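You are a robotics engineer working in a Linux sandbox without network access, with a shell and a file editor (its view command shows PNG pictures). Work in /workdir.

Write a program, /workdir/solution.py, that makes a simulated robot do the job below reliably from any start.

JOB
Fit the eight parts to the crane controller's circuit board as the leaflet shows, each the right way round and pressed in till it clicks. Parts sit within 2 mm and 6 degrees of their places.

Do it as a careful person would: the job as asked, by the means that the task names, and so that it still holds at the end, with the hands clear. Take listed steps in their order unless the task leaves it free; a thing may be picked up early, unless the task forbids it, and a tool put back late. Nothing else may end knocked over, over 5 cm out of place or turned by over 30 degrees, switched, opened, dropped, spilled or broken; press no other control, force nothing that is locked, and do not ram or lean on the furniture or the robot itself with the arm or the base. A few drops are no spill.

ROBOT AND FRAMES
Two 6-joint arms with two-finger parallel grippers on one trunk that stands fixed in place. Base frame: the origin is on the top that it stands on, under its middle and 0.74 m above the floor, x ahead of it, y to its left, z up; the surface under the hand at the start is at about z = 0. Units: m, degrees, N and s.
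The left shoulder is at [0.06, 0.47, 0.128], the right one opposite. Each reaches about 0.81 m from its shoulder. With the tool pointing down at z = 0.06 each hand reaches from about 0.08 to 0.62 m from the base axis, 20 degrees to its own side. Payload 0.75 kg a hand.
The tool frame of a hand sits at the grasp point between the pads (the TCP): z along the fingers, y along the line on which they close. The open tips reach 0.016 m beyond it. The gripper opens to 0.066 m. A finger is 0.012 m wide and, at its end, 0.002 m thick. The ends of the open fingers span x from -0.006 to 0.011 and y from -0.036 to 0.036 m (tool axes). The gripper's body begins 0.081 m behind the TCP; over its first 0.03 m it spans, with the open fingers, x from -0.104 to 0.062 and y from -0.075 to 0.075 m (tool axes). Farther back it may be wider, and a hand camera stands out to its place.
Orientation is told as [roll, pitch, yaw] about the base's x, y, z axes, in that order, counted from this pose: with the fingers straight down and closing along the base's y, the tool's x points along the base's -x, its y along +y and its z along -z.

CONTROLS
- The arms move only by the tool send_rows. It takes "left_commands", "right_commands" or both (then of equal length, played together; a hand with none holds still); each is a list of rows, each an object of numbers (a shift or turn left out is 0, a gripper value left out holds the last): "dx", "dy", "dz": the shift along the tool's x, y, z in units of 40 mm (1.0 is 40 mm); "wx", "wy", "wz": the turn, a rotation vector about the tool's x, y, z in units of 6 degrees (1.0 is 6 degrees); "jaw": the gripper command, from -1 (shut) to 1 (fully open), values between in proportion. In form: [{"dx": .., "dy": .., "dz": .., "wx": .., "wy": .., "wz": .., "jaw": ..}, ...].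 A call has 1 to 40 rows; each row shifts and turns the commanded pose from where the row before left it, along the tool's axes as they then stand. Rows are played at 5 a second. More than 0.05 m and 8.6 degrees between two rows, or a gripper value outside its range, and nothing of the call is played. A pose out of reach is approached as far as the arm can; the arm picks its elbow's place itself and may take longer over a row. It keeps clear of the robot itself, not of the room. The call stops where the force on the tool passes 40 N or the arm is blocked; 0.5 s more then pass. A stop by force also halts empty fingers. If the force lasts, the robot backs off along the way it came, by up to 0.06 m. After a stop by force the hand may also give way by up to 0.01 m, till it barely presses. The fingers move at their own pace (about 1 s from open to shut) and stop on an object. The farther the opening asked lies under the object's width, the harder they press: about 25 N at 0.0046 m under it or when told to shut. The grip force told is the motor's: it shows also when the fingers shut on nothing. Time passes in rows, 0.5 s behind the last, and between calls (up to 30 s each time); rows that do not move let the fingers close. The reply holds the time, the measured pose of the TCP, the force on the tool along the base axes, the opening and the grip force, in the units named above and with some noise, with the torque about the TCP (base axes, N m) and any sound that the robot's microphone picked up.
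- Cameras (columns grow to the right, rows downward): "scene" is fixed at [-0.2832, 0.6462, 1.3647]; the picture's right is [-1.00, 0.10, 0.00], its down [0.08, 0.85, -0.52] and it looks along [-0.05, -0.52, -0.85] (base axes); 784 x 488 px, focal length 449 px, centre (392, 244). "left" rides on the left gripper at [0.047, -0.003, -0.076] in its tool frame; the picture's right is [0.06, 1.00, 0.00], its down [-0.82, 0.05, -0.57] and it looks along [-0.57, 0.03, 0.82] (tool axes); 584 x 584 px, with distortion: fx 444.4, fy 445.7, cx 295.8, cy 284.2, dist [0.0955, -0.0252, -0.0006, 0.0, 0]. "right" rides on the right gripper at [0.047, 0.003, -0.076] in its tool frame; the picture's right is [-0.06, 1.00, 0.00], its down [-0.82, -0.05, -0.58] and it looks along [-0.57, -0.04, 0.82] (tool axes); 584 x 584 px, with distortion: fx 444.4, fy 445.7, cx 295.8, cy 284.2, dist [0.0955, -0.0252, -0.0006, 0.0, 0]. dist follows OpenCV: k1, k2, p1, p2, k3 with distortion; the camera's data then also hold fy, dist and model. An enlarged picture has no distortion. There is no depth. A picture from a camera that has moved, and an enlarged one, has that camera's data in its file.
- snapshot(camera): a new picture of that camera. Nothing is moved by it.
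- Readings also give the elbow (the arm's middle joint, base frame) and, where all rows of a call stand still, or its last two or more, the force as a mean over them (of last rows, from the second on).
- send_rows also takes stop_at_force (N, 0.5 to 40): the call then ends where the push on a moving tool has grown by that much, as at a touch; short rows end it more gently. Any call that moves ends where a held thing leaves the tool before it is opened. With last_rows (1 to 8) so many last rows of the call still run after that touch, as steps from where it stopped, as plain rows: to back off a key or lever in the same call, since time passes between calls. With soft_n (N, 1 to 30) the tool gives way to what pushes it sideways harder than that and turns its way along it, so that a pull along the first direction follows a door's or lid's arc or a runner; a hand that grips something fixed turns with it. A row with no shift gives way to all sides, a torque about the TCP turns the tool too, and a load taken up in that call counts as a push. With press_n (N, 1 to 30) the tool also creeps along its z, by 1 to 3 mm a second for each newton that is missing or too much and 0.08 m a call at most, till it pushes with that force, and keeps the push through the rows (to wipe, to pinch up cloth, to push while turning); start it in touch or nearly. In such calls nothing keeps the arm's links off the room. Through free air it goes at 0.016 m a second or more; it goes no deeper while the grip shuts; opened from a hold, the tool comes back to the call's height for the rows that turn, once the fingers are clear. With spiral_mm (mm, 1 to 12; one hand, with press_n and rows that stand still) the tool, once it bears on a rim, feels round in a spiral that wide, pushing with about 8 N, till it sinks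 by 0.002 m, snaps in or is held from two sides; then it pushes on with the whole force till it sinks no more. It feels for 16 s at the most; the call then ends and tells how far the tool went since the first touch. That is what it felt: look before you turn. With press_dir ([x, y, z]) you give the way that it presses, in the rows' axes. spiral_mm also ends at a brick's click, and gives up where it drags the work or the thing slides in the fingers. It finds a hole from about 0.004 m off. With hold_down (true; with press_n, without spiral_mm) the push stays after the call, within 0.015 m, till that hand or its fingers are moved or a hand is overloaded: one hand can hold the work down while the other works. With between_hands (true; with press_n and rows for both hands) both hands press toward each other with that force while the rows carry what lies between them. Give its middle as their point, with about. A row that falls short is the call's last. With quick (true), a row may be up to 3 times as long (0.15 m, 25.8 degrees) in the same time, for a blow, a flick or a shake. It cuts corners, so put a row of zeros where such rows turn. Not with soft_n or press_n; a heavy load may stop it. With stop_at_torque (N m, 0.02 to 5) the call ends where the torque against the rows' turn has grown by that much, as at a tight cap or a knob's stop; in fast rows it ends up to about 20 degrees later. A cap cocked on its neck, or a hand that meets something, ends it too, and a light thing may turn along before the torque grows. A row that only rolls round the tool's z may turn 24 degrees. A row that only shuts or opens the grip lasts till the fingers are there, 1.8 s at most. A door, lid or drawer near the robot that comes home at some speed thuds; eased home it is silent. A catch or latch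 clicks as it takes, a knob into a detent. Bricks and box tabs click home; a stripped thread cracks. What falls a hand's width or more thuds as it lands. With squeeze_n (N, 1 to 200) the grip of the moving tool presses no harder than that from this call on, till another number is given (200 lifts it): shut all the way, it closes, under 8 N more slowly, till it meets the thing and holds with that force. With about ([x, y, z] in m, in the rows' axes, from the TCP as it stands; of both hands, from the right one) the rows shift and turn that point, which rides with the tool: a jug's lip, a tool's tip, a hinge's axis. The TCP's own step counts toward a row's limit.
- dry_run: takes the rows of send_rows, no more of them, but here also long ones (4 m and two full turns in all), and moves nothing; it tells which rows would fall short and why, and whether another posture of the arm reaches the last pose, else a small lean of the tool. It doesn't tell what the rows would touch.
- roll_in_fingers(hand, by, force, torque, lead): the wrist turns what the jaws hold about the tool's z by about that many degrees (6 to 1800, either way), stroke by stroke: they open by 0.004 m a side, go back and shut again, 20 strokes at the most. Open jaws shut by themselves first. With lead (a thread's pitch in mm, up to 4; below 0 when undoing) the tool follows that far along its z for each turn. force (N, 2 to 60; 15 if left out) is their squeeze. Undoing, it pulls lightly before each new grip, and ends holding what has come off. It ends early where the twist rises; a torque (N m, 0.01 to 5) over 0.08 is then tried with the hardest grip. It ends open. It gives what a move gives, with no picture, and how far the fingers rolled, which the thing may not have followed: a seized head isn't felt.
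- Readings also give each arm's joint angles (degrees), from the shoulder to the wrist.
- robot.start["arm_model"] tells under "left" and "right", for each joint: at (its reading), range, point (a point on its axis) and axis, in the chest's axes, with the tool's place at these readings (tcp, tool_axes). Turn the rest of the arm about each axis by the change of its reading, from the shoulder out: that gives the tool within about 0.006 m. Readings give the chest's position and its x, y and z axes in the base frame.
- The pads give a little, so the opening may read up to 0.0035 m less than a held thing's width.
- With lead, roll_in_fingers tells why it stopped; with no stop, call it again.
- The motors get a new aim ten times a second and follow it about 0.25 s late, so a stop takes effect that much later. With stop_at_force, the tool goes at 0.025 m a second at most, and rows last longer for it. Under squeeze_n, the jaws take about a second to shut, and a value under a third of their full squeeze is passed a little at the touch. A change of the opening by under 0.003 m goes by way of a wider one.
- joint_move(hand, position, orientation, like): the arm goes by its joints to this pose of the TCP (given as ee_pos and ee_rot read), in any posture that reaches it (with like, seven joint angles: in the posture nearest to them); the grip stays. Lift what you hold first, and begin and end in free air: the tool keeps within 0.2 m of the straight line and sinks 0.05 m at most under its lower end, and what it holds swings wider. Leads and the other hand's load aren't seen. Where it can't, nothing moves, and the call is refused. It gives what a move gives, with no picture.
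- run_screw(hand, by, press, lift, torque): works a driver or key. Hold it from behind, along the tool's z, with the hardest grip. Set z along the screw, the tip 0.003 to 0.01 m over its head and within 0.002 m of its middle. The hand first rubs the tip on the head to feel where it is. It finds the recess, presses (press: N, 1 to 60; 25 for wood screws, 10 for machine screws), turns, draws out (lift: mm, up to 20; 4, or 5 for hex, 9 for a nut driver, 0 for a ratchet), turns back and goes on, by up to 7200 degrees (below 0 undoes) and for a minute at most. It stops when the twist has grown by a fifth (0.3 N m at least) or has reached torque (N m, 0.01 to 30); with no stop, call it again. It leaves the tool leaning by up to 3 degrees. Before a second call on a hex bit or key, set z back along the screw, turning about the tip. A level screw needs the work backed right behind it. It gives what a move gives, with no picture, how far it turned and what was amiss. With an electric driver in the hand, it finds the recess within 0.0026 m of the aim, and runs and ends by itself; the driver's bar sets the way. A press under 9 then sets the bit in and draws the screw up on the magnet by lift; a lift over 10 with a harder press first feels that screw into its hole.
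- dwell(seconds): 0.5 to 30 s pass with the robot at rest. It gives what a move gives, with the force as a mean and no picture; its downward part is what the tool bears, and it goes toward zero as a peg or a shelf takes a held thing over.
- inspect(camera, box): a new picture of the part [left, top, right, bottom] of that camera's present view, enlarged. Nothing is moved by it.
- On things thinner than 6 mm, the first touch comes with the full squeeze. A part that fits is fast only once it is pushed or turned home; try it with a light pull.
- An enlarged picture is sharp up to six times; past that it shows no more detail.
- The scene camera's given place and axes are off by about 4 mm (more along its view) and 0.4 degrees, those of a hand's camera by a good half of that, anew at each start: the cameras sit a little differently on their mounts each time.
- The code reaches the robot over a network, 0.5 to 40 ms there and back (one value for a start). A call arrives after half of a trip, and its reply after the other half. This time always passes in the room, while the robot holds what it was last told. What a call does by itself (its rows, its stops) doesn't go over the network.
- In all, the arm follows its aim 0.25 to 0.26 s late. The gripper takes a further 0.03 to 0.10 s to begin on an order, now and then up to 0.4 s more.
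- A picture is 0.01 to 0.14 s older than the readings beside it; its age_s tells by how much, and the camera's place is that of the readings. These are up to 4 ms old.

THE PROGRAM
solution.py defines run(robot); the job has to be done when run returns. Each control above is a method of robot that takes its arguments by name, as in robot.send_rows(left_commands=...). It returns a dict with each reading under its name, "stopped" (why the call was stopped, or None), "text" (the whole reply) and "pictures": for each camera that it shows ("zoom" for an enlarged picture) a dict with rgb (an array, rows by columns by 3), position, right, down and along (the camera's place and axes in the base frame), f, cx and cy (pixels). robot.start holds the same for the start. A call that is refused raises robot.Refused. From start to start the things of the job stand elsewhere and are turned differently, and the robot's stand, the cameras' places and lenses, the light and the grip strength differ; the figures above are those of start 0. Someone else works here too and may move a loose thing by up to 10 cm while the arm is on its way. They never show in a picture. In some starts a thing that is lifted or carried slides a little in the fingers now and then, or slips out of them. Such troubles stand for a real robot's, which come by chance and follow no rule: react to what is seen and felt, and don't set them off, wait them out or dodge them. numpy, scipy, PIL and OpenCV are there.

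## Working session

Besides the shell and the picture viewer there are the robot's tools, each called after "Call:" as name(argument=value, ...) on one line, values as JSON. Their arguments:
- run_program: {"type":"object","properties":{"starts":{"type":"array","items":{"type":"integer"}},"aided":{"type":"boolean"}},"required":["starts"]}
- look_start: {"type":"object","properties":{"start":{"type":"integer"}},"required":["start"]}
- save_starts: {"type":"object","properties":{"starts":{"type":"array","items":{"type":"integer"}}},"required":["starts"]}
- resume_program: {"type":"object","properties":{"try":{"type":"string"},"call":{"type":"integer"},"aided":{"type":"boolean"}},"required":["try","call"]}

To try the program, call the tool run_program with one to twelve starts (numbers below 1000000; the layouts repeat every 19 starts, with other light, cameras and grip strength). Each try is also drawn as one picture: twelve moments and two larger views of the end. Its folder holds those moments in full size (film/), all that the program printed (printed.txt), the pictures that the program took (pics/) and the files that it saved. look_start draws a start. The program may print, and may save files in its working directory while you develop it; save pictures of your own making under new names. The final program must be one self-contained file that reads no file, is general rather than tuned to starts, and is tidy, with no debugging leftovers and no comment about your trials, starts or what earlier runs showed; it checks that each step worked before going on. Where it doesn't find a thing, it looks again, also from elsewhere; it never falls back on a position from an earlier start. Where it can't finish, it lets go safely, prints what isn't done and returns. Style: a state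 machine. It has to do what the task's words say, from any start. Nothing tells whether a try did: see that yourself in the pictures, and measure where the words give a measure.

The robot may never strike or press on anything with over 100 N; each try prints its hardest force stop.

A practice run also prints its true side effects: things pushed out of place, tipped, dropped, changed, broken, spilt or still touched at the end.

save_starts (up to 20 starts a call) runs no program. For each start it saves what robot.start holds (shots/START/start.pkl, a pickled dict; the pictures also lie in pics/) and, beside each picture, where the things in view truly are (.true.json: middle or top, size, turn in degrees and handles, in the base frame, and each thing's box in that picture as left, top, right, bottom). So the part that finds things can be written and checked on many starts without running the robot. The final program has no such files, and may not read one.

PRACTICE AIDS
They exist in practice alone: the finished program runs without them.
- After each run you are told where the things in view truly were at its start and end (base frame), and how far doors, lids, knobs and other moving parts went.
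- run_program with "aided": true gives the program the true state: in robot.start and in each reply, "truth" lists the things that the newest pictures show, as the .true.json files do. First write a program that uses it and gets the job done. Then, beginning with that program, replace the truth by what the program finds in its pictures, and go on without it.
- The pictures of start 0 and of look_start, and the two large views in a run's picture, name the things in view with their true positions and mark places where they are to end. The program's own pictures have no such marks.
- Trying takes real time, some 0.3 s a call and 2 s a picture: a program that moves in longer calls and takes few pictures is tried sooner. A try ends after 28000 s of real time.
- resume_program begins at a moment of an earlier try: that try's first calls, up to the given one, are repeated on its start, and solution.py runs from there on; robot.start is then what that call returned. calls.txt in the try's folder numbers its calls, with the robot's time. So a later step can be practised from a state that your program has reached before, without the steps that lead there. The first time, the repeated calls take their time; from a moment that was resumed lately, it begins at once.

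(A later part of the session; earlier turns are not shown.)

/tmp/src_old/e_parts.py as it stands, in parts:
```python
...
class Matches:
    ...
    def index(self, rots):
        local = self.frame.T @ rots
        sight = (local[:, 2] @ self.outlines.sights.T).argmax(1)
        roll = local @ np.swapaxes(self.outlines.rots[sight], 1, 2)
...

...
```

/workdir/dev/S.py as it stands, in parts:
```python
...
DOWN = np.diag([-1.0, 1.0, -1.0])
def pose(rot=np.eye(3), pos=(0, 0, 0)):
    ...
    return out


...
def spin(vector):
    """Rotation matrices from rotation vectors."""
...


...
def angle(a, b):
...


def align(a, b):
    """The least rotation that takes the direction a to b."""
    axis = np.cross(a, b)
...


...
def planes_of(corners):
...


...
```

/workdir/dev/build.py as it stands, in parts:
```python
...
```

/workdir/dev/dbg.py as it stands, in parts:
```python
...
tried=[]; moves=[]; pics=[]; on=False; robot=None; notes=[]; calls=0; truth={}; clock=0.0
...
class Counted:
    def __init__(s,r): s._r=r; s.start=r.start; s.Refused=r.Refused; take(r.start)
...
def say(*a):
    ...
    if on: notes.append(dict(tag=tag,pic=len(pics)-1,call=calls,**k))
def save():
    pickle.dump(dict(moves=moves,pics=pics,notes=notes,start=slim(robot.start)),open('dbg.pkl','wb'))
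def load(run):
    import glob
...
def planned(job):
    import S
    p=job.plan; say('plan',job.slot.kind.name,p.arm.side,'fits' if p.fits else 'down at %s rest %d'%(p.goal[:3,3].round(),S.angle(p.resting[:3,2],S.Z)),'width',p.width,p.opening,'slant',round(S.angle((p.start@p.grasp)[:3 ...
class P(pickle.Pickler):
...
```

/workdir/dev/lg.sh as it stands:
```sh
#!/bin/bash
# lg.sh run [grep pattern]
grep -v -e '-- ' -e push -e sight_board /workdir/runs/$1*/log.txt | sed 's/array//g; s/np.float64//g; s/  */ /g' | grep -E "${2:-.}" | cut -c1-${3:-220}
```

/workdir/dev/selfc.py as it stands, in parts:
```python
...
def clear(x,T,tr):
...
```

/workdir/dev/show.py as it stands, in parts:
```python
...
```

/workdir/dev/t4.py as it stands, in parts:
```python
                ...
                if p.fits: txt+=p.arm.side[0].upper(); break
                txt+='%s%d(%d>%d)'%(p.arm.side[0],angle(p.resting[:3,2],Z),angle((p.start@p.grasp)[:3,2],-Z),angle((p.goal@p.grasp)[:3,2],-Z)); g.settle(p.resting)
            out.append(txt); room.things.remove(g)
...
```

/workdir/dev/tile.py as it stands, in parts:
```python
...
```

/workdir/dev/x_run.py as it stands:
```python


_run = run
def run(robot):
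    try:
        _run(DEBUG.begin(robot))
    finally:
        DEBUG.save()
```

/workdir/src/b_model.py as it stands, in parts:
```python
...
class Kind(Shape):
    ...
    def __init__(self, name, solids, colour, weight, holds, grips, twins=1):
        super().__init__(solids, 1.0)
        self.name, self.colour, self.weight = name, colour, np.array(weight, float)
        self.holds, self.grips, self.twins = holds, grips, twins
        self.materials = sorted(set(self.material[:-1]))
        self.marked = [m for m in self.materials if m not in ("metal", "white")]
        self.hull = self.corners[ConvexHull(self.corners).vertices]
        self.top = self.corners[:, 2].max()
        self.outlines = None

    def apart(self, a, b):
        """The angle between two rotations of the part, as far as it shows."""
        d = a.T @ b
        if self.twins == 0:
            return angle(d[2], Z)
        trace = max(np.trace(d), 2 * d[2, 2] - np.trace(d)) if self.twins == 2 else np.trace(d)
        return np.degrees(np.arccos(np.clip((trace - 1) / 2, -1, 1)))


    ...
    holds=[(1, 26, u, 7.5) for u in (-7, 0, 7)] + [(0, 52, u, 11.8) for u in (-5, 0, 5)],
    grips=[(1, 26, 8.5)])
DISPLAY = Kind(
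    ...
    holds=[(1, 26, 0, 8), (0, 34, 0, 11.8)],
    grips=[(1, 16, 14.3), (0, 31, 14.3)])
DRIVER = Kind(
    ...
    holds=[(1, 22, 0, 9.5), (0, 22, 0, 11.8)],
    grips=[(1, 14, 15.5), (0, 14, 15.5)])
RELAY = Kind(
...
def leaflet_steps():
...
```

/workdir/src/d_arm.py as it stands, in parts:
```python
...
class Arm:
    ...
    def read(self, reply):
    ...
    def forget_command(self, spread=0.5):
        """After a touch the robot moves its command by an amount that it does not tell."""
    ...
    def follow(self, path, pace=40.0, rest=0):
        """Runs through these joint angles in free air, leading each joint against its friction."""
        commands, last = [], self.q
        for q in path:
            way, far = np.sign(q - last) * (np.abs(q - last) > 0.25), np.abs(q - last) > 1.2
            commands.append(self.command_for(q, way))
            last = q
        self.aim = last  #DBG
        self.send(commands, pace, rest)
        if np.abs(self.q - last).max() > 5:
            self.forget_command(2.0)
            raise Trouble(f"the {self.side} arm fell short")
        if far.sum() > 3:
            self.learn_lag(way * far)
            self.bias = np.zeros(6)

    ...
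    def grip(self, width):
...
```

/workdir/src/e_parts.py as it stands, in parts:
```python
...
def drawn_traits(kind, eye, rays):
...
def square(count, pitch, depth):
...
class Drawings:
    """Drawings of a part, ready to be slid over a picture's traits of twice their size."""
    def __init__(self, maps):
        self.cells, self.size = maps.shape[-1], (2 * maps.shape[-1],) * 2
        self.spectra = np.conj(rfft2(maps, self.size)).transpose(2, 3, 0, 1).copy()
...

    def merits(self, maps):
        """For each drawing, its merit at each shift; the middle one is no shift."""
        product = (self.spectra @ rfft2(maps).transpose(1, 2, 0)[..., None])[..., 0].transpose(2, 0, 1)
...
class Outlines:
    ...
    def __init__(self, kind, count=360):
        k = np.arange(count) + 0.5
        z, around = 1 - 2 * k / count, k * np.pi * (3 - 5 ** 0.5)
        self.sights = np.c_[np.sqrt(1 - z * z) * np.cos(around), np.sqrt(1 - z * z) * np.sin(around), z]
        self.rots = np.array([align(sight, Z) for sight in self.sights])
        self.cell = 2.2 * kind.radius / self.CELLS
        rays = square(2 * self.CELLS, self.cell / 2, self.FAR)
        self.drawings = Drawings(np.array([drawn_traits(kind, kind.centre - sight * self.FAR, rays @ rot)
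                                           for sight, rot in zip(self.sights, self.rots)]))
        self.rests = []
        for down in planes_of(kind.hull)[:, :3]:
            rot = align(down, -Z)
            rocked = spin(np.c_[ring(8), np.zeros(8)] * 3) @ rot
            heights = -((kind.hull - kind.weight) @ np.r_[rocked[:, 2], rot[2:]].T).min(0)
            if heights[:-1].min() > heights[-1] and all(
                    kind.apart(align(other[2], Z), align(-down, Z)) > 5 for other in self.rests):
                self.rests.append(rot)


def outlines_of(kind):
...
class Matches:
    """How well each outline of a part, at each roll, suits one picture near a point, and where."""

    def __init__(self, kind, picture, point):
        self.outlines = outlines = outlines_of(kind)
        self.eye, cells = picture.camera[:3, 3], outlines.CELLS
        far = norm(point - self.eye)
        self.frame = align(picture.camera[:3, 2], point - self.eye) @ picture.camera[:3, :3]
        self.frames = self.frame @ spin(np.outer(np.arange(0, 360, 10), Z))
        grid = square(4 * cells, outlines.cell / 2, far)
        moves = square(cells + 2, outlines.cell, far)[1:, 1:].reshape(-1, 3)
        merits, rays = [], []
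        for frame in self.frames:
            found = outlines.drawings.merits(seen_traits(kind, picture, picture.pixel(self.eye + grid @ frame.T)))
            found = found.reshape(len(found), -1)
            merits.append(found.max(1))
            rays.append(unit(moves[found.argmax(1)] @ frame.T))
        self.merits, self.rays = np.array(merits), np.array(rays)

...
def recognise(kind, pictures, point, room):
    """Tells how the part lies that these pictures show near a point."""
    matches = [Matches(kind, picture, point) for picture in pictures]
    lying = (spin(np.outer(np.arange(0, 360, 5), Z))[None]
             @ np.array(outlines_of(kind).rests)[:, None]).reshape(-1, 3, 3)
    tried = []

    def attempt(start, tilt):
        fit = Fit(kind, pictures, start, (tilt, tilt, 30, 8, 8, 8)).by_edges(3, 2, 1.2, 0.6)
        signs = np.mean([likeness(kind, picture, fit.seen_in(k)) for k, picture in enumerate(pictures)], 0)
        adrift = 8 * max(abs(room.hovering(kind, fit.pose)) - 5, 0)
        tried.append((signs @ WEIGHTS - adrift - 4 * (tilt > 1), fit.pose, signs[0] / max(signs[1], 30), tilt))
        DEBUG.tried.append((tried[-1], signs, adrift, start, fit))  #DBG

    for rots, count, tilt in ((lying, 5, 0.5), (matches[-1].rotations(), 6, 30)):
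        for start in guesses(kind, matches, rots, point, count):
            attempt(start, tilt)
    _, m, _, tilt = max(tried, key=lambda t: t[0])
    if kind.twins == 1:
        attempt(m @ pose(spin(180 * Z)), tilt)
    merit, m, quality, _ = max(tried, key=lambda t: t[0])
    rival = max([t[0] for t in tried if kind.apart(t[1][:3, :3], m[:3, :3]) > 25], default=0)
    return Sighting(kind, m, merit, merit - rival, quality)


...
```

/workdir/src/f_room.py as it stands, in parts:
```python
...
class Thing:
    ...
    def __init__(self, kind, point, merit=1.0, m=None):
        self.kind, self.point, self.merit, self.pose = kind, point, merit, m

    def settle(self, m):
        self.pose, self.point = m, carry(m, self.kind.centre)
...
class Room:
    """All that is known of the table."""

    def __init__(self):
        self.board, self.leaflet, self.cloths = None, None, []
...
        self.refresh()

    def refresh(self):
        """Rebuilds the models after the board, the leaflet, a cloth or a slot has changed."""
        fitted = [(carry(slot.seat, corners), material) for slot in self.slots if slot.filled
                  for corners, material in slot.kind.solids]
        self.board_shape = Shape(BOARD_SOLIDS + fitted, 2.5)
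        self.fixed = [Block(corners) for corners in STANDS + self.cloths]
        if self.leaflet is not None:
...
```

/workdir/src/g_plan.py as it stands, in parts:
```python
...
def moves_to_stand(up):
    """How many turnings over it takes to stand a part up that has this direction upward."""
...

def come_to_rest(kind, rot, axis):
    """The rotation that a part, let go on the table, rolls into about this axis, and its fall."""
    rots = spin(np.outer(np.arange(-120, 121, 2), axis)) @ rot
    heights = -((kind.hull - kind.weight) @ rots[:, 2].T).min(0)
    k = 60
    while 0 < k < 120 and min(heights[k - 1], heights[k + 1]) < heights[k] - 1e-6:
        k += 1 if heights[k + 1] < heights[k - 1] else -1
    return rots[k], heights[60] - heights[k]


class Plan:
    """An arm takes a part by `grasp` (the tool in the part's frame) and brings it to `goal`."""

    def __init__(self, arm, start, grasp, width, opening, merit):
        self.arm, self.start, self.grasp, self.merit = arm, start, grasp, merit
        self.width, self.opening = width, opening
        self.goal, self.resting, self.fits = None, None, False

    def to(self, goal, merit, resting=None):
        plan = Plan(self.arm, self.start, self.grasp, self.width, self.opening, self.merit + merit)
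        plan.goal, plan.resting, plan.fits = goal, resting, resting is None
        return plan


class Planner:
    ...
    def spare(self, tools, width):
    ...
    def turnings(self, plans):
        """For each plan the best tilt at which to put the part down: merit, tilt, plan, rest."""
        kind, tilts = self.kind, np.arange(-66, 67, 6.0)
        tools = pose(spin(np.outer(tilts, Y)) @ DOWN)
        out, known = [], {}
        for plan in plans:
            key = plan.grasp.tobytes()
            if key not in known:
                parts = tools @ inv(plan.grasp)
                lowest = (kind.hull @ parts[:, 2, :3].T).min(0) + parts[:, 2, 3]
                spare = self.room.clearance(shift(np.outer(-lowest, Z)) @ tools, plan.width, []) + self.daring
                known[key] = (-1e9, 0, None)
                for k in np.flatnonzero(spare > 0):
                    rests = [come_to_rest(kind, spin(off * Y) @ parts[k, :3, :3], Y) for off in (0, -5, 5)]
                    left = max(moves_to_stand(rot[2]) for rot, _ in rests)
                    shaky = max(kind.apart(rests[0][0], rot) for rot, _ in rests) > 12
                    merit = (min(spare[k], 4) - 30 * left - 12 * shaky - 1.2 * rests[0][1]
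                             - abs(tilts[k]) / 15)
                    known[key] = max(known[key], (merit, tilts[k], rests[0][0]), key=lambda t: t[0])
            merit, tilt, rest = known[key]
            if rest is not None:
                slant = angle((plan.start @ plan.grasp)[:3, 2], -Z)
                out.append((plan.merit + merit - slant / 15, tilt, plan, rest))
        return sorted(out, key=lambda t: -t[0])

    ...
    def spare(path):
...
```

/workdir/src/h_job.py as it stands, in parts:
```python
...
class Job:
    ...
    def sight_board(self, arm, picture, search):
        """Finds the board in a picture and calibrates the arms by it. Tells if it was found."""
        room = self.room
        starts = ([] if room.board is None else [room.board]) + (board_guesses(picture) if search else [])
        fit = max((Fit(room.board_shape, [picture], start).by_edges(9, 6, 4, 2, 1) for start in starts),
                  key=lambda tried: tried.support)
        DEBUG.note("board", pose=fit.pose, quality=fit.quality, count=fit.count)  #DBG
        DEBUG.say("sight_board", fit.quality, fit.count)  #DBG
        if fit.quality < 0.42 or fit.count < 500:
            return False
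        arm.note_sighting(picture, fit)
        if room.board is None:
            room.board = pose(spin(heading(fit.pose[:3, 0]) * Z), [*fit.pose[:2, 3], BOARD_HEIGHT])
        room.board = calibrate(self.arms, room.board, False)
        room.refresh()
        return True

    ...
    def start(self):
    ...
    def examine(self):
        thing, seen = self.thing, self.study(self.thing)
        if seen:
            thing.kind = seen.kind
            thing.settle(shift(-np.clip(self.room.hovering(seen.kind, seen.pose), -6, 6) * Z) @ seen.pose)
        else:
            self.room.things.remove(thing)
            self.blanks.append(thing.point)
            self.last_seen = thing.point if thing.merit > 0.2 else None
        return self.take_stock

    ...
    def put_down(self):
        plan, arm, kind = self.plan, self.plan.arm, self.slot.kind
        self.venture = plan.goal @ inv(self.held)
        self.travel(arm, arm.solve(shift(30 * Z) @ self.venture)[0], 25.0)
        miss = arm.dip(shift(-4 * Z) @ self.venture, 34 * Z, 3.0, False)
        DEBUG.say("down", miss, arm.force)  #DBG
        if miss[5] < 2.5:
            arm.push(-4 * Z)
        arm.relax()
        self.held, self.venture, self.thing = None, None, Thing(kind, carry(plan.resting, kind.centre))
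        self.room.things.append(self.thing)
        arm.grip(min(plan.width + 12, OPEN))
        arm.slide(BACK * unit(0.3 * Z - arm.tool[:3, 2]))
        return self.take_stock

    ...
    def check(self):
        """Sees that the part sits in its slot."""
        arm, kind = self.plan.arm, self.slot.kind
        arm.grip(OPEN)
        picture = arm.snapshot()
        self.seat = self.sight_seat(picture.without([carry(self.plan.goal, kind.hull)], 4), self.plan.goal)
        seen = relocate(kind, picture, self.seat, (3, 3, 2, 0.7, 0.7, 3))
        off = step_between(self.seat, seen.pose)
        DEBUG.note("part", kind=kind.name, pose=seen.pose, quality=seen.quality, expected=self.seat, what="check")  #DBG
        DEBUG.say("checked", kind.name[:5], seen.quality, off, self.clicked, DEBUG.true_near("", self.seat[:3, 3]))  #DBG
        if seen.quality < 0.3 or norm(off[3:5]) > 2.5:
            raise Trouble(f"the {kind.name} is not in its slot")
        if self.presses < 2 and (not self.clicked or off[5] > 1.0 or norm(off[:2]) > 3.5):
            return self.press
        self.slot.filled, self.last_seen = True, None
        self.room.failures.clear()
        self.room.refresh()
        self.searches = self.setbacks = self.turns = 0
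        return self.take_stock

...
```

```bash
cd /workdir && python - <<'E'
def sub(p,a,b,n=1):
    s=open(p).read(); assert s.count(a)>=1,(p,a); open(p,'w').write(s.replace(a,b) if n==0 else s.replace(a,b,n))
p='src/e_parts.py'
sub(p,'''        self.cells, self.size = maps.shape[-1], (2 * maps.shape[-1],) * 2
        self.spectra = np.conj(rfft2(maps, self.size)).transpose(2, 3, 0, 1).copy()
        self.weights = 0.4 * np.square(maps).sum((1, 2, 3))[:, None, None]
''','''        self.cells, self.size = maps.shape[-1], (2 * maps.shape[-1],) * 2
        self.spectra = np.empty((2 * self.cells, self.cells + 1) + maps.shape[:2], np.complex64)
        for k, drawing in enumerate(maps):
            self.spectra[:, :, k] = np.conj(rfft2(drawing.astype(np.float32), self.size)).transpose(1, 2, 0)
        self.weights = 0.4 * np.square(maps).sum((1, 2, 3), np.float32)[:, None, None]
''')
sub(p,'''        self.drawings = Drawings(np.array([drawn_traits(kind, kind.centre - sight * self.FAR, rays @ rot)
                                           for sight, rot in zip(self.sights, self.rots)]))
        self.rests = []
        for down in planes_of(kind.hull)[:, :3]:
''','''        self.maps = np.array([drawn_traits(kind, kind.centre - sight * self.FAR, rays @ rot)
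                              for sight, rot in zip(self.sights, self.rots)], np.float16)
        self.rests = []
        for down in kind.faces[:, :3]:
''')
sub(p,'def __init__(self, kind, picture, point):','def __init__(self, kind, drawings, picture, point):')
sub(p,'outlines.drawings.merits','drawings.merits')
sub(p,'''    matches = [Matches(kind, picture, point) for picture in pictures]
''','''    drawings = Drawings(outlines_of(kind).maps)
    matches = [Matches(kind, drawings, picture, point) for picture in pictures]
''')
sub(p,'DEBUG.tried.append((tried[-1], signs, adrift, start, fit))','DEBUG.on or DEBUG.tried.append((tried[-1], signs, adrift, start, fit))')
p='src/b_model.py'
sub(p,'''        self.top = self.corners[:, 2].max()
''','''        self.faces, self.top = planes_of(self.hull), self.corners[:, 2].max()
''')
sub(p,'grips=[(1, 26, 8.5)]','grips=[(1, 26, 8.8)]')
sub(p,'grips=[(1, 16, 14.3), (0, 31, 14.3)]','grips=[(1, 26, 8.8), (0, 31, 15.0)]')
sub(p,'grips=[(1, 14, 15.5), (0, 14, 15.5)]','grips=[(1, 22, 8.8), (0, 14, 16.0)]')
sub(p,'''    def apart(self, a, b):''','''    def come_to_rest(self, rot):
        """The rotation that the part, let go on the table, rolls into."""
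        gaps = -(self.faces[:, :3] @ self.weight + self.faces[:, 3])
        for _ in range(8):
            under = self.faces[(self.faces[:, :3] @ -rot[2] / gaps).argmax(), :3]
            if under @ -rot[2] > 1 - 1e-9:
                break
            rot = align(rot @ under, -Z) @ rot
        return rot

    def apart(self, a, b):''')
p='src/g_plan.py'
s=open(p).read(); a=s.index('def come_to_rest'); b=s.index('class Plan:'); open(p,'w').write(s[:a]+s[b:])
sub(p,'''                    rests = [come_to_rest(kind, spin(off * Y) @ parts[k, :3, :3], Y) for off in (0, -5, 5)]
                    left = max(moves_to_stand(rot[2]) for rot, _ in rests)
                    shaky = max(kind.apart(rests[0][0], rot) for rot, _ in rests) > 12
                    merit = (min(spare[k], 4) - 30 * left - 12 * shaky - 1.2 * rests[0][1]
                             - abs(tilts[k]) / 15)
                    known[key] = max(known[key], (merit, tilts[k], rests[0][0]), key=lambda t: t[0])
''','''                    rot = parts[k, :3, :3]
                    rests = [kind.come_to_rest(off @ rot) for off in wobbles]
                    left = max(moves_to_stand(rest[2]) for rest in rests)
                    shaky = max(angle(rests[0][2], rest[2]) for rest in rests) > 16
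                    merit = (min(spare[k], 4) - 30 * left - 12 * shaky - angle(rot[2], rests[0][2]) / 4
                             - abs(tilts[k]) / 15 - 10 * sum(angle(rot[2], up) < 8 for up in self.room.vain))
                    known[key] = max(known[key], (merit, tilts[k], rests[0]), key=lambda t: t[0])
''')
sub(p,'''        tools = pose(spin(np.outer(tilts, Y)) @ DOWN)
''','''        tools, wobbles = pose(spin(np.outer(tilts, Y)) @ DOWN), spin(np.outer([0, -6, 6], Y))
''')
p='src/f_room.py'
sub(p,'''    """All that is known of the table."""
''','''    """All that is known of the table.

    failures: tool poses at which something went wrong with the part that is being fitted.
    vain: directions in that part which were upward when it was put down and fell the wrong way.
    """
''')
sub(p,'self.slots, self.things, self.failures = leaflet_steps(), [], []','self.slots, self.things, self.failures, self.vain = leaflet_steps(), [], [], []')
sub(p,'''        self.kind, self.point, self.merit, self.pose = kind, point, merit, m
''','''        self.kind, self.point, self.merit, self.pose = kind, point, merit, m
        self.put_by = None
''')
p='src/h_job.py'
sub(p,'''seen.pose), -6, 6) * Z) @ seen.pose)
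''','''seen.pose), -6, 6) * Z) @ seen.pose)
            plan, thing.put_by = thing.put_by, None
            if plan and moves_to_stand(thing.pose[2, :3]) > moves_to_stand(plan.resting[2, :3]):
                self.room.vain.append(plan.goal[2, :3])
''')
sub(p,'''        self.room.things.append(self.thing)
        arm.grip(min''','''        self.thing.put_by = plan
        self.room.things.append(self.thing)
        arm.grip(min''')
sub(p,'''        self.room.failures.clear()
''','''        self.room.failures, self.room.vain = [], []
''')
sub(p,'fit.quality < 0.42 or','fit.quality < 0.32 or')
sub('src/d_arm.py','''            self.forget_command(2.0)
''','''            self.forget_command(2.0)
            DEBUG.say("short", last, self.q, [v for k, v in self.reply.items() if "reach" in k])  #DBG
''')
sub('dev/dbg.py','''def save():
''','''def save():
    import resource; say('memory',resource.getrusage(0).ru_maxrss//1024,'cpu',time.process_time())
''')
sub('dev/dbg.py','''round(S.angle((p.goal@p.grasp)[:3,2],-S.Z)))''','''round(S.angle((p.goal@p.grasp)[:3,2],-S.Z)),'' if p.fits else 'roll %d'%S.angle(p.goal[2,:3],p.resting[2,:3]))''')
sub('dev/t4.py',"txt+='%s%d(%d>%d)'%(p.arm.side[0],angle(p.resting[:3,2],Z),angle((p.start@p.grasp)[:3,2],-Z),angle((p.goal@p.grasp)[:3,2],-Z))","txt+='%s%d(%d>%d~%d)'%(p.arm.side[0],angle(p.resting[:3,2],Z),angle((p.start@p.grasp)[:3,2],-Z),angle((p.goal@p.grasp)[:3,2],-Z),angle(p.goal[2,:3],p.resting[2,:3]))")
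E
python dev/build.py dev dev/x_run.py; timeout 500 /usr/bin/time -v python dev/t4.py 2>&1 | grep -E "^[0-9]|Maximum res|Error"
```

```text
(no output)
```

```bash
cd /workdir && timeout 500 python dev/t4.py 2>&1 | tail -20
```

```text
0 pro0:L dis0:R mot0:L mot180:l108(22>48~0)l0(48>53~5)L rel89:r0(22>59~7)R ter0:R car0:R spe180:r90(22>53~15)l0(37>48~4)R 5s
1 pro180:r0(29>59~90)R dis0:L mot0:L mot0:L rel0:R ter0:R spe90:r90(14>11~8)r0(15>53~20)R 3s
2 pro0:L mot0:l0(0>0~0)R mot0:l0(0>0~0)R rel0:R ter0:R car0:R spe0:R 3s
3 pro0:L dis5:l0(11>11~1)L mot0:L mot108:r108(3>0~3)r0(48>53~5)R rel0:R ter0:R car0:R spe0:R 2s
4 pro0:l0(7>5~1)L dis0:r0(22>24~1)L mot0:L mot0:r0(0>0~0)R rel0:r0(29>29~0)R ter0:R 3s
5 pro0:R dis0:l0(0>0~0)L mot0:L rel0:R 1s
6 pro0:l0(7>5~1)L dis0:R mot0:R mot0:l0(0>0~0)R ter0:R car0:R spe0:R 4s
7 pro0:R dis180:l123(7>48~0)l0(48>53~20)L mot108:l108(11>11~0)l0(41>53~13)R mot108:l108(11>11~0)l0(48>53~5)L ter0:r0(7>5~1)R car0:R 6s
8 pro0:L dis180:l123(7>48~0)l0(56>42~25)L mot0:l0(9>11~1)L mot0:L rel89:l90(7>5~1)l0(37>53~1)L ter0:R 4s
9 pro0:R dis100:r0(25>53~20)R mot0:L mot0:R rel0:R ter0:R spe0:R 1s
10 pro0:L dis180:l123(15>42~0)l0(33>53~35)L mot0:L mot0:l0(0>0~0)L rel0:R ter0:R spe0:L 3s
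11 dis0:L mot0:L mot0:R rel0:R ter0:R car0:R spe180:r90(29>53~9)r0(30>53~5)R 3s
12 pro0:R dis0:L mot0:l0(0>0~0)R mot180:l108(14>53~2)r0(41>53~13)R rel0:r0(19>17~1)R ter0:R car0:R 5s
13 dis0:L mot0:L mot0:L rel0:R ter0:R car0:R 1s
14 pro90:l0(30>53~5)L dis135:l123(7>5~2)l123(3>0~3)l0(56>42~25)L mot108:l0(41>53~13)L mot0:L rel0:R ter0:R car0:R spe0:R 6s
15 dis0:R mot0:R mot108:l0(33>53~20)L rel0:R ter0:R spe0:R 2s
16 pro0:L dis0:R mot108:l108(3>0~3)l0(48>53~5)L mot0:R rel0:R ter0:R car0:R spe0:R 3s
17 pro39:l0(9>29~0)L dis4:L mot180:l108(22>48~0)l0(33>53~20)L mot0:L rel0:R ter0:R car0:R spe0:R 4s
18 pro40:r0(2>36~1)R dis0:L mot0:L mot108:l108(3>0~3)l0(48>42~17)L rel0:R ter0:R car0:l0(0>0~0)R spe0:R 5s
```

```bash
cd /workdir && python - <<'E'
def sub(p,a,b,n=1):
    s=open(p).read(); assert s.count(a)>=1,(p,a); open(p,'w').write(s.replace(a,b) if n==0 else s.replace(a,b,n))
p='src/g_plan.py'
sub(p,'''                    merit = (min(spare[k], 4) - 30 * left - 12 * shaky - angle(rot[2], rests[0][2]) / 4
                             - abs(tilts[k]) / 15 - 10 * sum(angle(rot[2], up) < 8 for up in self.room.vain))
                    known[key] = max(known[key], (merit, tilts[k], rests[0]), key=lambda t: t[0])
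''','''                    roll = angle(rot[2], rests[0][2])
                    merit = (min(spare[k], 4) - 30 * left - 12 * shaky - roll / 4 - abs(tilts[k]) / 15
                             - 10 * sum(angle(rot[2], up) < 8 for up in self.room.vain))
                    if roll < 40 + 15 * self.daring:
                        known[key] = max(known[key], (merit, tilts[k], rests[0]), key=lambda t: t[0])
''')
E
python dev/build.py dev dev/x_run.py; rm -rf runs/016*/pics runs/016*/job*.pkl runs/00[89]* runs/01[01]_*; timeout 500 python dev/t4.py 2>&1 | sed -n '2p;15p'
```

```text
1 pro180:r0(29>65~84)R dis0:L mot0:L mot0:L rel0:R ter0:R spe90:r90(14>11~8)r0(15>53~20)R 79s
14 pro90:l0(30>53~5)L dis135:l123(7>5~2)l123(3>0~3)l0(56>42~25)L mot108:l0(41>53~13)L mot0:L rel0:R ter0:R car0:R spe0:R 4s
```

Call:
run_program(starts=[0,1,3,7,8,14], aided=true)

```text
start 0: the program ran to its end; ended at 659 s after 419 calls; force stops 0; side effects: none; picture: runs/017_start0/film.png
truly, at the start (base frame, m): processor module middle [0.288, 0.1, 0.022], turned -180.0 degrees; display module middle [0.395, -0.012, 0.024], turned -148.0 degrees; motor driver middle [0.201, 0.185, 0.026], turned -158.0 degrees; motor driver middle [0.391, 0.252, 0.012], turned -38.0 degrees; relay middle [0.139, -0.167, 0.009], turned 41.0 degrees; terminal plug middle [0.397, -0.217, 0.025], turned -90.0 degrees; cartridge fuse middle [0.337, -0.178, 0.025], turned -172.0 degrees; speed knob middle [0.464, -0.07, 0.008], turned -21.0 degrees; controller circuit board middle [0.288, -0.035, 0.028], turned -90.0 degrees; circuit kit board middle [0.3, -0.035, 0.009], turned -90.0 degrees; circuit leaflet middle [0.571, -0.05, 0.133], turned -91.0 degrees; teal club t-shirt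 middle [0.401, 0.381, 0.038], its own corners (two of the hem, then the upper outer ends) [[0.319, 0.394, 0.002], [0.411, 0.408, 0.002], [0.42, 0.281, 0.001], [0.345, 0.457, 0.002]], the middle of its top edge [0.491, 0.322, 0.001], 16% lying open; teal club t-shirt middle [0.404, -0.506, 0.035], its own corners (two of the hem, then the upper outer ends) [[0.431, -0.55, 0.001], [0.393, -0.51, 0.001], [0.429, -0.396, 0.001], [0.438, -0.477, 0.001]], the middle of its top edge [0.423, -0.483, 0.066], 16% lying open
truly, at the end (base frame, m): processor module middle [0.262, 0.02, 0.033], turned -90.0 degrees; display module middle [0.316, 0.02, 0.035], turned -90.0 degrees; motor driver middle [0.316, -0.034, 0.037], turned -90.0 degrees; motor driver middle [0.262, -0.034, 0.037], turned -90.0 degrees; relay middle [0.317, -0.072, 0.039], turned -90.0 degrees; terminal plug middle [0.317, -0.106, 0.036], turned -91.0 degrees; cartridge fuse middle [0.263, -0.106, 0.036], turned 90.0 degrees; speed knob middle [0.263, -0.072, 0.04], turned 148.0 degrees; teal club t-shirt middle [0.401, 0.381, 0.038], its own corners (two of the hem, then the upper outer ends) [[0.319, 0.394, 0.002], [0.411, 0.408, 0.002], [0.42, 0.281, 0.001], [0.345, 0.457, 0.002]], the middle of its top edge [0.491, 0.322, 0.001], 16% lying open; teal club t-shirt middle [0.404, -0.506, 0.035], its own corners (two of the hem, then the upper outer ends) [[0.431, -0.55, 0.001], [0.393, -0.51, 0.001], [0.429, -0.396, 0.001], [0.438, -0.477, 0.001]], the middle of its top edge [0.423, -0.483, 0.066], 16% lying open; folded club t-shirt middle [0.09, -0.713, 0.031], turned -89.0 degrees; folded club t-shirt middle [0.099, -0.708, 0.01], turned -91.0 degrees; controller circuit board middle [0.288,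 -0.034, 0.028], turned -90.0 degrees
Setback: the speed knob is not where it was

start 1: the program ran to its end; ended at 600 s after 384 calls; force stops 0; side effects: none; picture: runs/017_start1/film.png
truly, at the start (base frame, m): processor module middle [0.36, 0.0, 0.008], turned -68.0 degrees; display module middle [0.034, 0.169, 0.01], turned 38.0 degrees; motor driver middle [0.154, 0.241, 0.012], turned -169.0 degrees; motor driver middle [0.213, 0.213, 0.026], turned 122.0 degrees; relay middle [0.301, -0.215, 0.027], turned 177.0 degrees; terminal plug middle [0.264, -0.197, 0.025], turned 52.0 degrees; speed knob middle [0.337, -0.077, 0.01], turned -85.0 degrees; controller circuit board middle [0.188, -0.035, 0.028], turned -90.0 degrees; circuit leaflet middle [0.479, -0.036, 0.133], turned -91.0 degrees; circuit kit board middle [0.2, -0.035, 0.009], turned -90.0 degrees; teal club t-shirt middle [0.301, 0.381, 0.038], its own corners (two of the hem, then the upper outer ends) [[0.219, 0.394, 0.002], [0.311, 0.408, 0.002], [0.32, 0.281, 0.001], [0.245, 0.457, 0.002]], the middle of its top edge [0.391, 0.322, 0.001], 16% lying open
truly, at the end (base frame, m): processor module middle [0.162, 0.02, 0.033], turned -90.0 degrees; display module middle [0.216, 0.02, 0.035], turned -90.0 degrees; motor driver middle [0.216, -0.035, 0.037], turned -90.0 degrees; motor driver middle [0.162, -0.035, 0.037], turned -90.0 degrees; relay middle [0.216, -0.073, 0.039], turned -90.0 degrees; terminal plug middle [0.216, -0.107, 0.036], turned -90.0 degrees; speed knob middle [0.162, -0.073, 0.04], turned -63.0 degrees; teal club t-shirt middle [0.301, 0.381, 0.038], its own corners (two of the hem, then the upper outer ends) [[0.219, 0.394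, 0.002], [0.311, 0.408, 0.002], [0.32, 0.281, 0.001], [0.245, 0.457, 0.002]], the middle of its top edge [0.391, 0.322, 0.001], 16% lying open; teal club t-shirt middle [0.304, -0.506, 0.035], its own corners (two of the hem, then the upper outer ends) [[0.331, -0.55, 0.001], [0.293, -0.51, 0.001], [0.329, -0.396, 0.001], [0.338, -0.477, 0.001]], the middle of its top edge [0.323, -0.483, 0.066], 16% lying open; controller circuit board middle [0.188, -0.035, 0.028], turned -90.0 degrees; circuit kit board middle [0.2, -0.035, 0.009], turned -90.0 degrees; folded club t-shirt middle [-0.01, -0.713, 0.031], turned -89.0 degrees; folded club t-shirt middle [-0.001, -0.708, 0.01], turned -91.0 degrees

start 3: the program ran to its end; ended at 760 s after 500 calls; force stops 0; side effects: none; picture: runs/017_start3/film.png
truly, at the start (base frame, m): processor module middle [0.406, 0.067, 0.022], turned -21.0 degrees; display module middle [0.415, 0.234, 0.011], turned 117.0 degrees; motor driver middle [0.4, 0.018, 0.026], turned -177.0 degrees; motor driver middle [0.467, -0.122, 0.011], turned 67.0 degrees; relay middle [0.359, -0.221, 0.027], turned 156.0 degrees; terminal plug middle [0.253, -0.347, 0.011], turned -109.0 degrees; cartridge fuse middle [0.165, -0.218, 0.011], turned 87.0 degrees; speed knob middle [0.194, -0.334, 0.008], turned 61.0 degrees; controller circuit board middle [0.288, -0.035, 0.028], turned -90.0 degrees; circuit kit board middle [0.3, -0.035, 0.009], turned -90.0 degrees; circuit leaflet middle [0.576, -0.045, 0.133], turned -90.0 degrees; teal club t-shirt middle [0.404, -0.506, 0.035], its own corners (two of the hem, then the upper outer ends) [[0.431, -0.55, 0.001], [0.393, -0.51, 0.001], [0.429, -0.396, 0.001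], [0.438, -0.477, 0.001]], the middle of its top edge [0.423, -0.483, 0.066], 16% lying open; teal club t-shirt middle [0.401, 0.381, 0.038], its own corners (two of the hem, then the upper outer ends) [[0.319, 0.394, 0.002], [0.411, 0.408, 0.002], [0.42, 0.281, 0.001], [0.345, 0.457, 0.002]], the middle of its top edge [0.491, 0.322, 0.001], 16% lying open
truly, at the end (base frame, m): processor module middle [0.262, 0.021, 0.033], turned -90.0 degrees; display module middle [0.316, 0.02, 0.035], turned -90.0 degrees; motor driver middle [0.316, -0.034, 0.037], turned -90.0 degrees; motor driver middle [0.262, -0.034, 0.037], turned -90.0 degrees; relay middle [0.316, -0.072, 0.039], turned -90.0 degrees; terminal plug middle [0.316, -0.106, 0.036], turned -89.0 degrees; cartridge fuse middle [0.262, -0.106, 0.036], turned 91.0 degrees; speed knob middle [0.262, -0.072, 0.04], turned -15.0 degrees; teal club t-shirt middle [0.401, 0.381, 0.038], its own corners (two of the hem, then the upper outer ends) [[0.319, 0.394, 0.002], [0.411, 0.408, 0.002], [0.42, 0.281, 0.001], [0.345, 0.457, 0.002]], the middle of its top edge [0.491, 0.322, 0.001], 16% lying open; teal club t-shirt middle [0.404, -0.506, 0.035], its own corners (two of the hem, then the upper outer ends) [[0.431, -0.55, 0.001], [0.393, -0.51, 0.001], [0.429, -0.396, 0.001], [0.438, -0.477, 0.001]], the middle of its top edge [0.423, -0.483, 0.066], 16% lying open; folded club t-shirt middle [0.099, -0.708, 0.01], turned -91.0 degrees; controller circuit board middle [0.288, -0.034, 0.028], turned -90.0 degrees; circuit kit board middle [0.3, -0.035, 0.009], turned -90.0 degrees
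Setback: the left arm was stopped: stopped in row 7 (left hand): the held thing left the tool; the commanded pose is now the measured one
Setback: the left arm was stopped: stopped in row 9 (left hand): the held thing left the tool; the commanded pose is now the measured one

start 7: the program ran to its end; ended at 900 s after 443 calls; force stops 0; side effects: none; picture: runs/017_start7/film.png
truly, at the start (base frame, m): processor module middle [0.143, 0.05, 0.022], turned -21.0 degrees; display module middle [0.192, 0.227, 0.01], turned -37.0 degrees; motor driver middle [0.353, 0.198, 0.011], turned -154.0 degrees; motor driver middle [0.359, 0.017, 0.011], turned 146.0 degrees; terminal plug middle [0.086, -0.085, 0.025], turned 60.0 degrees; cartridge fuse middle [0.15, -0.212, 0.025], turned 95.0 degrees; controller circuit board middle [0.188, -0.085, 0.028], turned -90.0 degrees; circuit kit board middle [0.2, -0.085, 0.009], turned -90.0 degrees; circuit leaflet middle [0.478, -0.111, 0.133], turned -90.0 degrees; teal club t-shirt middle [0.304, -0.556, 0.035], its own corners (two of the hem, then the upper outer ends) [[0.331, -0.6, 0.001], [0.293, -0.56, 0.001], [0.329, -0.446, 0.001], [0.338, -0.527, 0.001]], the middle of its top edge [0.323, -0.533, 0.066], 16% lying open; teal club t-shirt middle [0.301, 0.331, 0.038], its own corners (two of the hem, then the upper outer ends) [[0.219, 0.344, 0.002], [0.311, 0.358, 0.002], [0.32, 0.231, 0.001], [0.245, 0.407, 0.002]], the middle of its top edge [0.391, 0.272, 0.001], 16% lying open
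truly, at the end (base frame, m): processor module middle [0.162, -0.029, 0.033], turned -90.0 degrees; display module middle [0.216, -0.03, 0.035], turned -90.0 degrees; motor driver middle [0.162, -0.085, 0.037], turned -90.0 degrees; motor driver middle [0.216, -0.085, 0.037], turned -90.0 degrees; relay middle [0.116, -0.353, 0.014], turned -75.0 degrees; terminal plug middle [0.086, -0.085, 0.025], turned 60.0 degrees; cartridge fuse middle [0.15, -0.212, 0.025], turned 95.0 degrees; speed knob middle [0.062, -0.251, 0.008], turned -28.0 degrees; teal club t-shirt middle [0.301, 0.331, 0.038], its own corners (two of the hem, then the upper outer ends) [[0.219, 0.344, 0.002], [0.311, 0.358, 0.002], [0.32, 0.231, 0.001], [0.245, 0.407, 0.002]], the middle of its top edge [0.391, 0.272, 0.001], 16% lying open; teal club t-shirt middle [0.304, -0.556, 0.035], its own corners (two of the hem, then the upper outer ends) [[0.331, -0.6, 0.001], [0.293, -0.56, 0.001], [0.329, -0.446, 0.001], [0.338, -0.527, 0.001]], the middle of its top edge [0.323, -0.533, 0.066], 16% lying open; controller circuit board middle [0.188, -0.085, 0.028], turned -90.0 degrees; circuit kit board middle [0.2, -0.085, 0.009], turned -90.0 degrees; circuit leaflet middle [0.478, -0.111, 0.133], turned -90.0 degrees
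truly, parts that move: brown carton back bottom flap turns from 90 (shut) to 0 (open) degrees: 0 at the start, 0 to 0 on the way, 0 at the end; brown carton back wall turns from 90 (shut) to 0 (open) degrees: 178 at the start, 178 to 178 on the way, 178 at the end
Setback: the display module is not gripped as meant
Setback: the motor driver is not where it was
Setback: there is no way to take the relay
Setback: there is no way to take the relay
Setback: there is no way to take the relay
Setback: there is no way to take the relay
Setback: there is no way to take the relay
Setback: there is no way to take the relay
Setback: there is no way to take the relay
Setback: there is no way to take the relay
Setback: there is no way to take the relay
Setback: there is no way to take the relay
Not fitted: relay, terminal plug, cartridge fuse, speed knob

start 8: the program ran to its end; ended at 262 s after 111 calls; force stops 9, the hardest at 48 N; side effects: none; picture: runs/017_start8/film.png
truly, at the start (base frame, m): processor module middle [0.314, 0.128, 0.022], turned 71.0 degrees; display module middle [0.128, 0.251, 0.01], turned 65.0 degrees; motor driver middle [0.094, 0.065, 0.026], turned -151.0 degrees; motor driver middle [0.355, 0.22, 0.012], turned -92.0 degrees; relay middle [0.037, 0.116, 0.009], turned 24.0 degrees; terminal plug middle [0.306, -0.184, 0.025], turned -39.0 degrees; controller circuit board middle [0.188, -0.035, 0.028], turned -90.0 degrees; circuit leaflet middle [0.481, -0.056, 0.133], turned -90.0 degrees; circuit kit board middle [0.2, -0.035, 0.009], turned -90.0 degrees; teal club t-shirt middle [0.301, 0.381, 0.038], its own corners (two of the hem, then the upper outer ends) [[0.219, 0.394, 0.002], [0.311, 0.408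, 0.002], [0.32, 0.281, 0.001], [0.245, 0.457, 0.002]], the middle of its top edge [0.391, 0.322, 0.001], 16% lying open
truly, at the end (base frame, m): processor module middle [0.314, 0.128, 0.022], turned 71.0 degrees; display module middle [0.128, 0.251, 0.01], turned 65.0 degrees; motor driver middle [0.094, 0.065, 0.026], turned -151.0 degrees; motor driver middle [0.355, 0.22, 0.012], turned -92.0 degrees; relay middle [0.037, 0.116, 0.009], turned 24.0 degrees; terminal plug middle [0.306, -0.184, 0.025], turned -39.0 degrees; teal club t-shirt middle [0.301, 0.381, 0.038], its own corners (two of the hem, then the upper outer ends) [[0.219, 0.394, 0.002], [0.311, 0.408, 0.002], [0.32, 0.281, 0.001], [0.245, 0.457, 0.002]], the middle of its top edge [0.391, 0.322, 0.001], 16% lying open; teal club t-shirt middle [0.304, -0.507, 0.035], its own corners (two of the hem, then the upper outer ends) [[0.33, -0.55, 0.001], [0.293, -0.51, 0.001], [0.329, -0.397, 0.001], [0.338, -0.477, 0.001]], the middle of its top edge [0.323, -0.483, 0.066], 16% lying open; folded club t-shirt middle [-0.01, -0.713, 0.031], turned -89.0 degrees; controller circuit board middle [0.188, -0.035, 0.028], turned -90.0 degrees; folded club t-shirt middle [-0.002, -0.708, 0.01], turned -91.0 degrees; circuit kit board middle [0.2, -0.035, 0.009], turned -90.0 degrees
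Setback: the right arm fell short
Setback: the left arm was stopped: stopped in row 14 (left hand): the force on the tool passed its limit at 48 N (the readings are from after the stop); the commanded pose is now the measured one
Setback: the left arm was stopped: stopped in row 3 (left hand): the force on the tool passed its limit at 47 N (the readings are from after the stop); the commanded pose is now the measured one
Setback: the left arm was stopped: stopped in row 3 (left hand): the force on the tool passed its limit at 40 N (the readings are from after the stop); the commanded pose is now the measured one
Setback: the left arm was stopped: stopped in row 11 (left hand): the force on the tool passed its limit at 40 N (the readings are from after the stop); the commanded pose is now the measured one
Setback: the left arm was stopped: stopped in row 3 (left hand): the force on the tool passed its limit at 46 N (the readings are from after the stop); the commanded pose is now the measured one
Setback: the left arm was stopped: stopped in row 4 (left hand): the force on the tool passed its limit at 40 N (the readings are from after the stop); the commanded pose is now the measured one
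Setback: the left arm was stopped: stopped in row 3 (left hand): the force on the tool passed its limit at 44 N (the readings are from after the stop); the commanded pose is now the measured one
Setback: the left arm was stopped: stopped in row 3 (left hand): the force on the tool passed its limit at 48 N (the readings are from after the stop); the commanded pose is now the measured one
Setback: the left arm was stopped: stopped in row 3 (left hand): the force on the tool passed its limit at 40 N (the readings are from after the stop); the commanded pose is now the measured one
Not fitted: processor module, display module, motor driver, motor driver, relay, terminal plug, cartridge fuse, speed knob

start 14: the program ran to its end; ended at 612 s after 397 calls; force stops 0; side effects: none; picture: runs/017_start14/film.png
truly, at the start (base frame, m): processor module middle [0.161, 0.128, 0.013], turned 89.0 degrees; display module middle [0.464, 0.075, 0.018], turned -171.0 degrees; motor driver middle [0.207, 0.267, 0.011], turned -176.0 degrees; motor driver middle [0.441, 0.178, 0.012], turned -108.0 degrees; relay middle [0.132, -0.282, 0.014], turned 23.0 degrees; terminal plug middle [0.197, -0.132, 0.025], turned -84.0 degrees; cartridge fuse middle [0.247, -0.302, 0.011], turned -17.0 degrees; speed knob middle [0.364, -0.181, 0.021], turned -41.0 degrees; controller circuit board middle [0.288, -0.035, 0.028], turned -90.0 degrees; circuit kit board middle [0.3, -0.035, 0.009], turned -90.0 degrees; circuit leaflet middle [0.573, -0.027, 0.133], turned -88.0 degrees; teal club t-shirt middle [0.404, -0.507, 0.035], its own corners (two of the hem, then the upper outer ends) [[0.43, -0.55, 0.001], [0.393, -0.51, 0.001], [0.429, -0.397, 0.001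], [0.438, -0.477, 0.001]], the middle of its top edge [0.423, -0.483, 0.066], 16% lying open; teal club t-shirt middle [0.401, 0.381, 0.038], its own corners (two of the hem, then the upper outer ends) [[0.319, 0.394, 0.002], [0.411, 0.408, 0.002], [0.42, 0.281, 0.001], [0.345, 0.457, 0.002]], the middle of its top edge [0.491, 0.322, 0.001], 16% lying open
truly, at the end (base frame, m): processor module middle [0.262, 0.02, 0.033], turned -90.0 degrees; display module middle [0.316, 0.02, 0.035], turned -90.0 degrees; motor driver middle [0.262, -0.035, 0.037], turned -90.0 degrees; motor driver middle [0.316, -0.035, 0.037], turned -90.0 degrees; terminal plug middle [0.317, -0.107, 0.036], turned -90.0 degrees; speed knob middle [0.262, -0.073, 0.04], turned 149.0 degrees; teal club t-shirt middle [0.401, 0.381, 0.038], its own corners (two of the hem, then the upper outer ends) [[0.319, 0.394, 0.002], [0.411, 0.408, 0.002], [0.42, 0.281, 0.001], [0.345, 0.457, 0.002]], the middle of its top edge [0.491, 0.322, 0.001], 16% lying open; teal club t-shirt middle [0.404, -0.507, 0.035], its own corners (two of the hem, then the upper outer ends) [[0.43, -0.55, 0.001], [0.393, -0.51, 0.001], [0.429, -0.397, 0.001], [0.438, -0.477, 0.001]], the middle of its top edge [0.423, -0.483, 0.066], 16% lying open; folded club t-shirt middle [0.09, -0.713, 0.031], turned -89.0 degrees; folded club t-shirt middle [0.098, -0.708, 0.01], turned -91.0 degrees; controller circuit board middle [0.288, -0.035, 0.028], turned -90.0 degrees
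```

```bash
cd /workdir; grep -h memory runs/017*/log.txt; dev/lg.sh 017_start8 . 260 | head -22; python - <<'E'
import pickle,numpy as np
np.set_printoptions(precision=1,suppress=True,linewidth=200)
d=pickle.load(open('/workdir/runs/017_start8/dbg.pkl','rb')); n=0
for m in d['moves']:
    if m['r']['stopped'] and n<3: n+=1; s=m['side']; print(m['call'],m['cmd'],m['q'],m['r'][s+'_ee_pos'],m['r'][s+'_ee_rot'],m['r'][s+'_ft_force'],m['r'][s+'_elbow'])
E
```

```text
[419 659s] memory 387 cpu 121.51
[384 600s] memory 381 cpu 194.21
[397 612s] memory 423 cpu 106.19
[500 760s] memory 410 cpu 121.09
[443 900s] memory 413 cpu 227.76
[111 262s] memory 377 cpu 67.33
[15 28s] right 7 [ 0.02 -0.25 0.52 -3.28 -0.86 -4.66 0.13 0.25 0. -0. -0. 0.51 0.07 0.1 -0.11] [0.84 0.83 0.82] [196.62 -40.36 24.6 ]
[28 58s] left 6 [ 0.81 -0.22 0.41 -3.33 1.36 1.29 0.1 -0.06 -0.01 0.05 -2.37 -0.16 0.22 -0.13 0.03] [0.8 0.81 0.82] [184.04 -34.04 24.6 ]
[45 83s] candidates orange [ 28. 115.] 0.58 green [ 305. -182.] 0.49 red [95. 70.] 0.38 rose [340. 222.] 0.34 blue [305. 118.] 0.31 red [ 195. -165.] 0.29 black [ -52. -428.] 0.25 black [132. 250.] 0.23 black [ 18. 370.] 0.19 black [572. 175.] 0.17 blue [320. 
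[50 109s] short [-166.33 -8.77 134.28 -6.93 78.38 164.14] [-166.47 -12.25 129.4 -7.03 86.37 162.96] ["row 1 (row 1: the arm would meet the robot's body; short by 0.009 m and 0.0 degrees)"]
[50 109s] TROUBLE the right arm fell short
[56 129s] seen [('displa', 81, 10, 0.23)] (([ -67., -428., 5.]), 0, 180, 'low -5.4') TRUE ('speed ', ([ 105., -313., 8.]), -105.0, 0)
[62 144s] candidates yellow [ 98. -320.] 0.25 black [132. 250.] 0.23 black [ 18. 370.] 0.19 black [572. 175.] 0.17 black [ -75. -495.] 0.15 blue [320. 152.] 0.15 black [ 85. -290.] 0.10 green [228. -95.] 0.09 green [142. -60.] 0.09 green [140. 50.] 0.07 green 
[66 154s] seen [('relay', -70, 7, 0.16), ('speed ', 209, 120, 0.67)] (([ 104., -313., 8.]), -180, 0, 'low 0.5') TRUE ('speed ', ([ 105., -313., 8.]), -105.0, 0)
[70 168s] seen [('motor ', -52, 17, 0.2), ('cartri', 260, 152, 0.85)] (([ 198., -159., 24.]), 69, 0, 'low 13.0') TRUE ('cartri', ([ 201., -160., 25.]), 69.0, 0)
[74 180s] seen [('termin', 276, 161, 0.84)] (([ 304., -182., 24.]), -39, 0, 'low 12.7') TRUE ('termin', ([ 306., -184., 25.]), -39.0, 0)
[79 194s] seen [('motor ', 399, 35, 0.62)] (([90., 66., 25.]), -150, 0, 'low 12.9') TRUE ('motor ', ([94., 65., 26.]), -151.0, 0)
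[83 203s] seen [('displa', 65, 6, 0.39)] (([125., 253., 7.]), -114, 180, 'low -3.5') TRUE ('displa', ([128., 251., 10.]), 65.0, 180)
[89 215s] candidates black [572. 175.] 0.17 blue [320. 152.] 0.15 black [ -75. -495.] 0.15 black [ 15. 362.] 0.14 black [ 85. -290.] 0.10 green [228. -95.] 0.09 black [132. 255.] 0.08 black [222. 62.] 0.07 black [ -52. -425.] 0.07 black [128. 222.] 0.06 green 
[93 220s] seen [('relay', 214, 71, 0.65)] (([ 32., 116., 7.]), 39, 89, 'low -1.5') TRUE ('relay', ([ 37., 116., 9.]), 24.0, 90)
[97 233s] seen [('motor ', 541, 50, 0.78)] (([350., 222., 12.]), -92, 0, 'low -0.5') TRUE ('motor ', ([355., 220., 12.]), -92.0, 0)
[101 240s] seen [('proces', 534, 324, 0.68)] (([309., 130., 21.]), 72, 0, 'low 13.0') TRUE ('proces', ([314., 128., 22.]), 71.0, 0)
[102 248s] TROUBLE the left arm was stopped: stopped in row 14 (left hand): the force on the tool passed its limit at 48 N (the readings are from after the stop); the commanded pose is now the measured one
[103 249s] TROUBLE the left arm was stopped: stopped in row 3 (left hand): the force on the tool passed its limit at 47 N (the readings are from after the stop); the commanded pose is now the measured one
[104 250s] TROUBLE the left arm was stopped: stopped in row 3 (left hand): the force on the tool passed its limit at 40 N (the readings are from after the stop); the commanded pose is now the measured one
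[105 253s] TROUBLE the left arm was stopped: stopped in row 11 (left hand): the force on the tool passed its limit at 40 N (the readings are from after the stop); the commanded pose is now the measured one
[106 254s] TROUBLE the left arm was stopped: stopped in row 3 (left hand): the force on the tool passed its limit at 46 N (the readings are from after the stop); the commanded pose is now the measured one
[107 256s] TROUBLE the left arm was stopped: stopped in row 4 (left hand): the force on the tool passed its limit at 40 N (the readings are from after the stop); the commanded pose is now the measured one
102 [ 14.8  46.5  49.9  28.9  78.6 -90.6] [ 14.5  26.8  59.3  27.5  91.2 -85.2] [0.5166, 0.2565, 0.2126] [0.7, -27.6, -101.1] [4.4, -0.5, 6.6] [0.2442, 0.4228, 0.3673]
103 [ 13.1  31.6  74.6  28.9  62.7 -76.1] [ 15.1  24.8  63.8  28.7  84.2 -83.1] [0.522, 0.2467, 0.2093] [3.6, -29.4, -98.0] [-7.8, 2.4, -2.9] [0.2352, 0.4264, 0.376]
104 [ 18.2  21.9  89.6  24.9  48.  -53.9] [ 16.3  24.4  67.8  28.1  78.6 -77.8] [0.5245, 0.2383, 0.1914] [2.3, -29.3, -91.3] [-9.6, 2.4, -3.6] [0.2331, 0.4198, 0.3763]
```

```bash
cd /workdir && python dev/show.py 017_start8 30 45 460 && cp /tmp/o.png /tmp/o1.png; python dev/show.py 017_start8 80 83 460; python - <<'E'
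import cv2,numpy as np
a=cv2.imread('/tmp/o1.png'); b=cv2.imread('/tmp/o.png'); b=np.hstack([b,np.zeros((b.shape[0],a.shape[1]-b.shape[1],3),np.uint8)]); cv2.imwrite('/tmp/o.png',np.vstack([a,b]))
E
```

```text
(no output)
```

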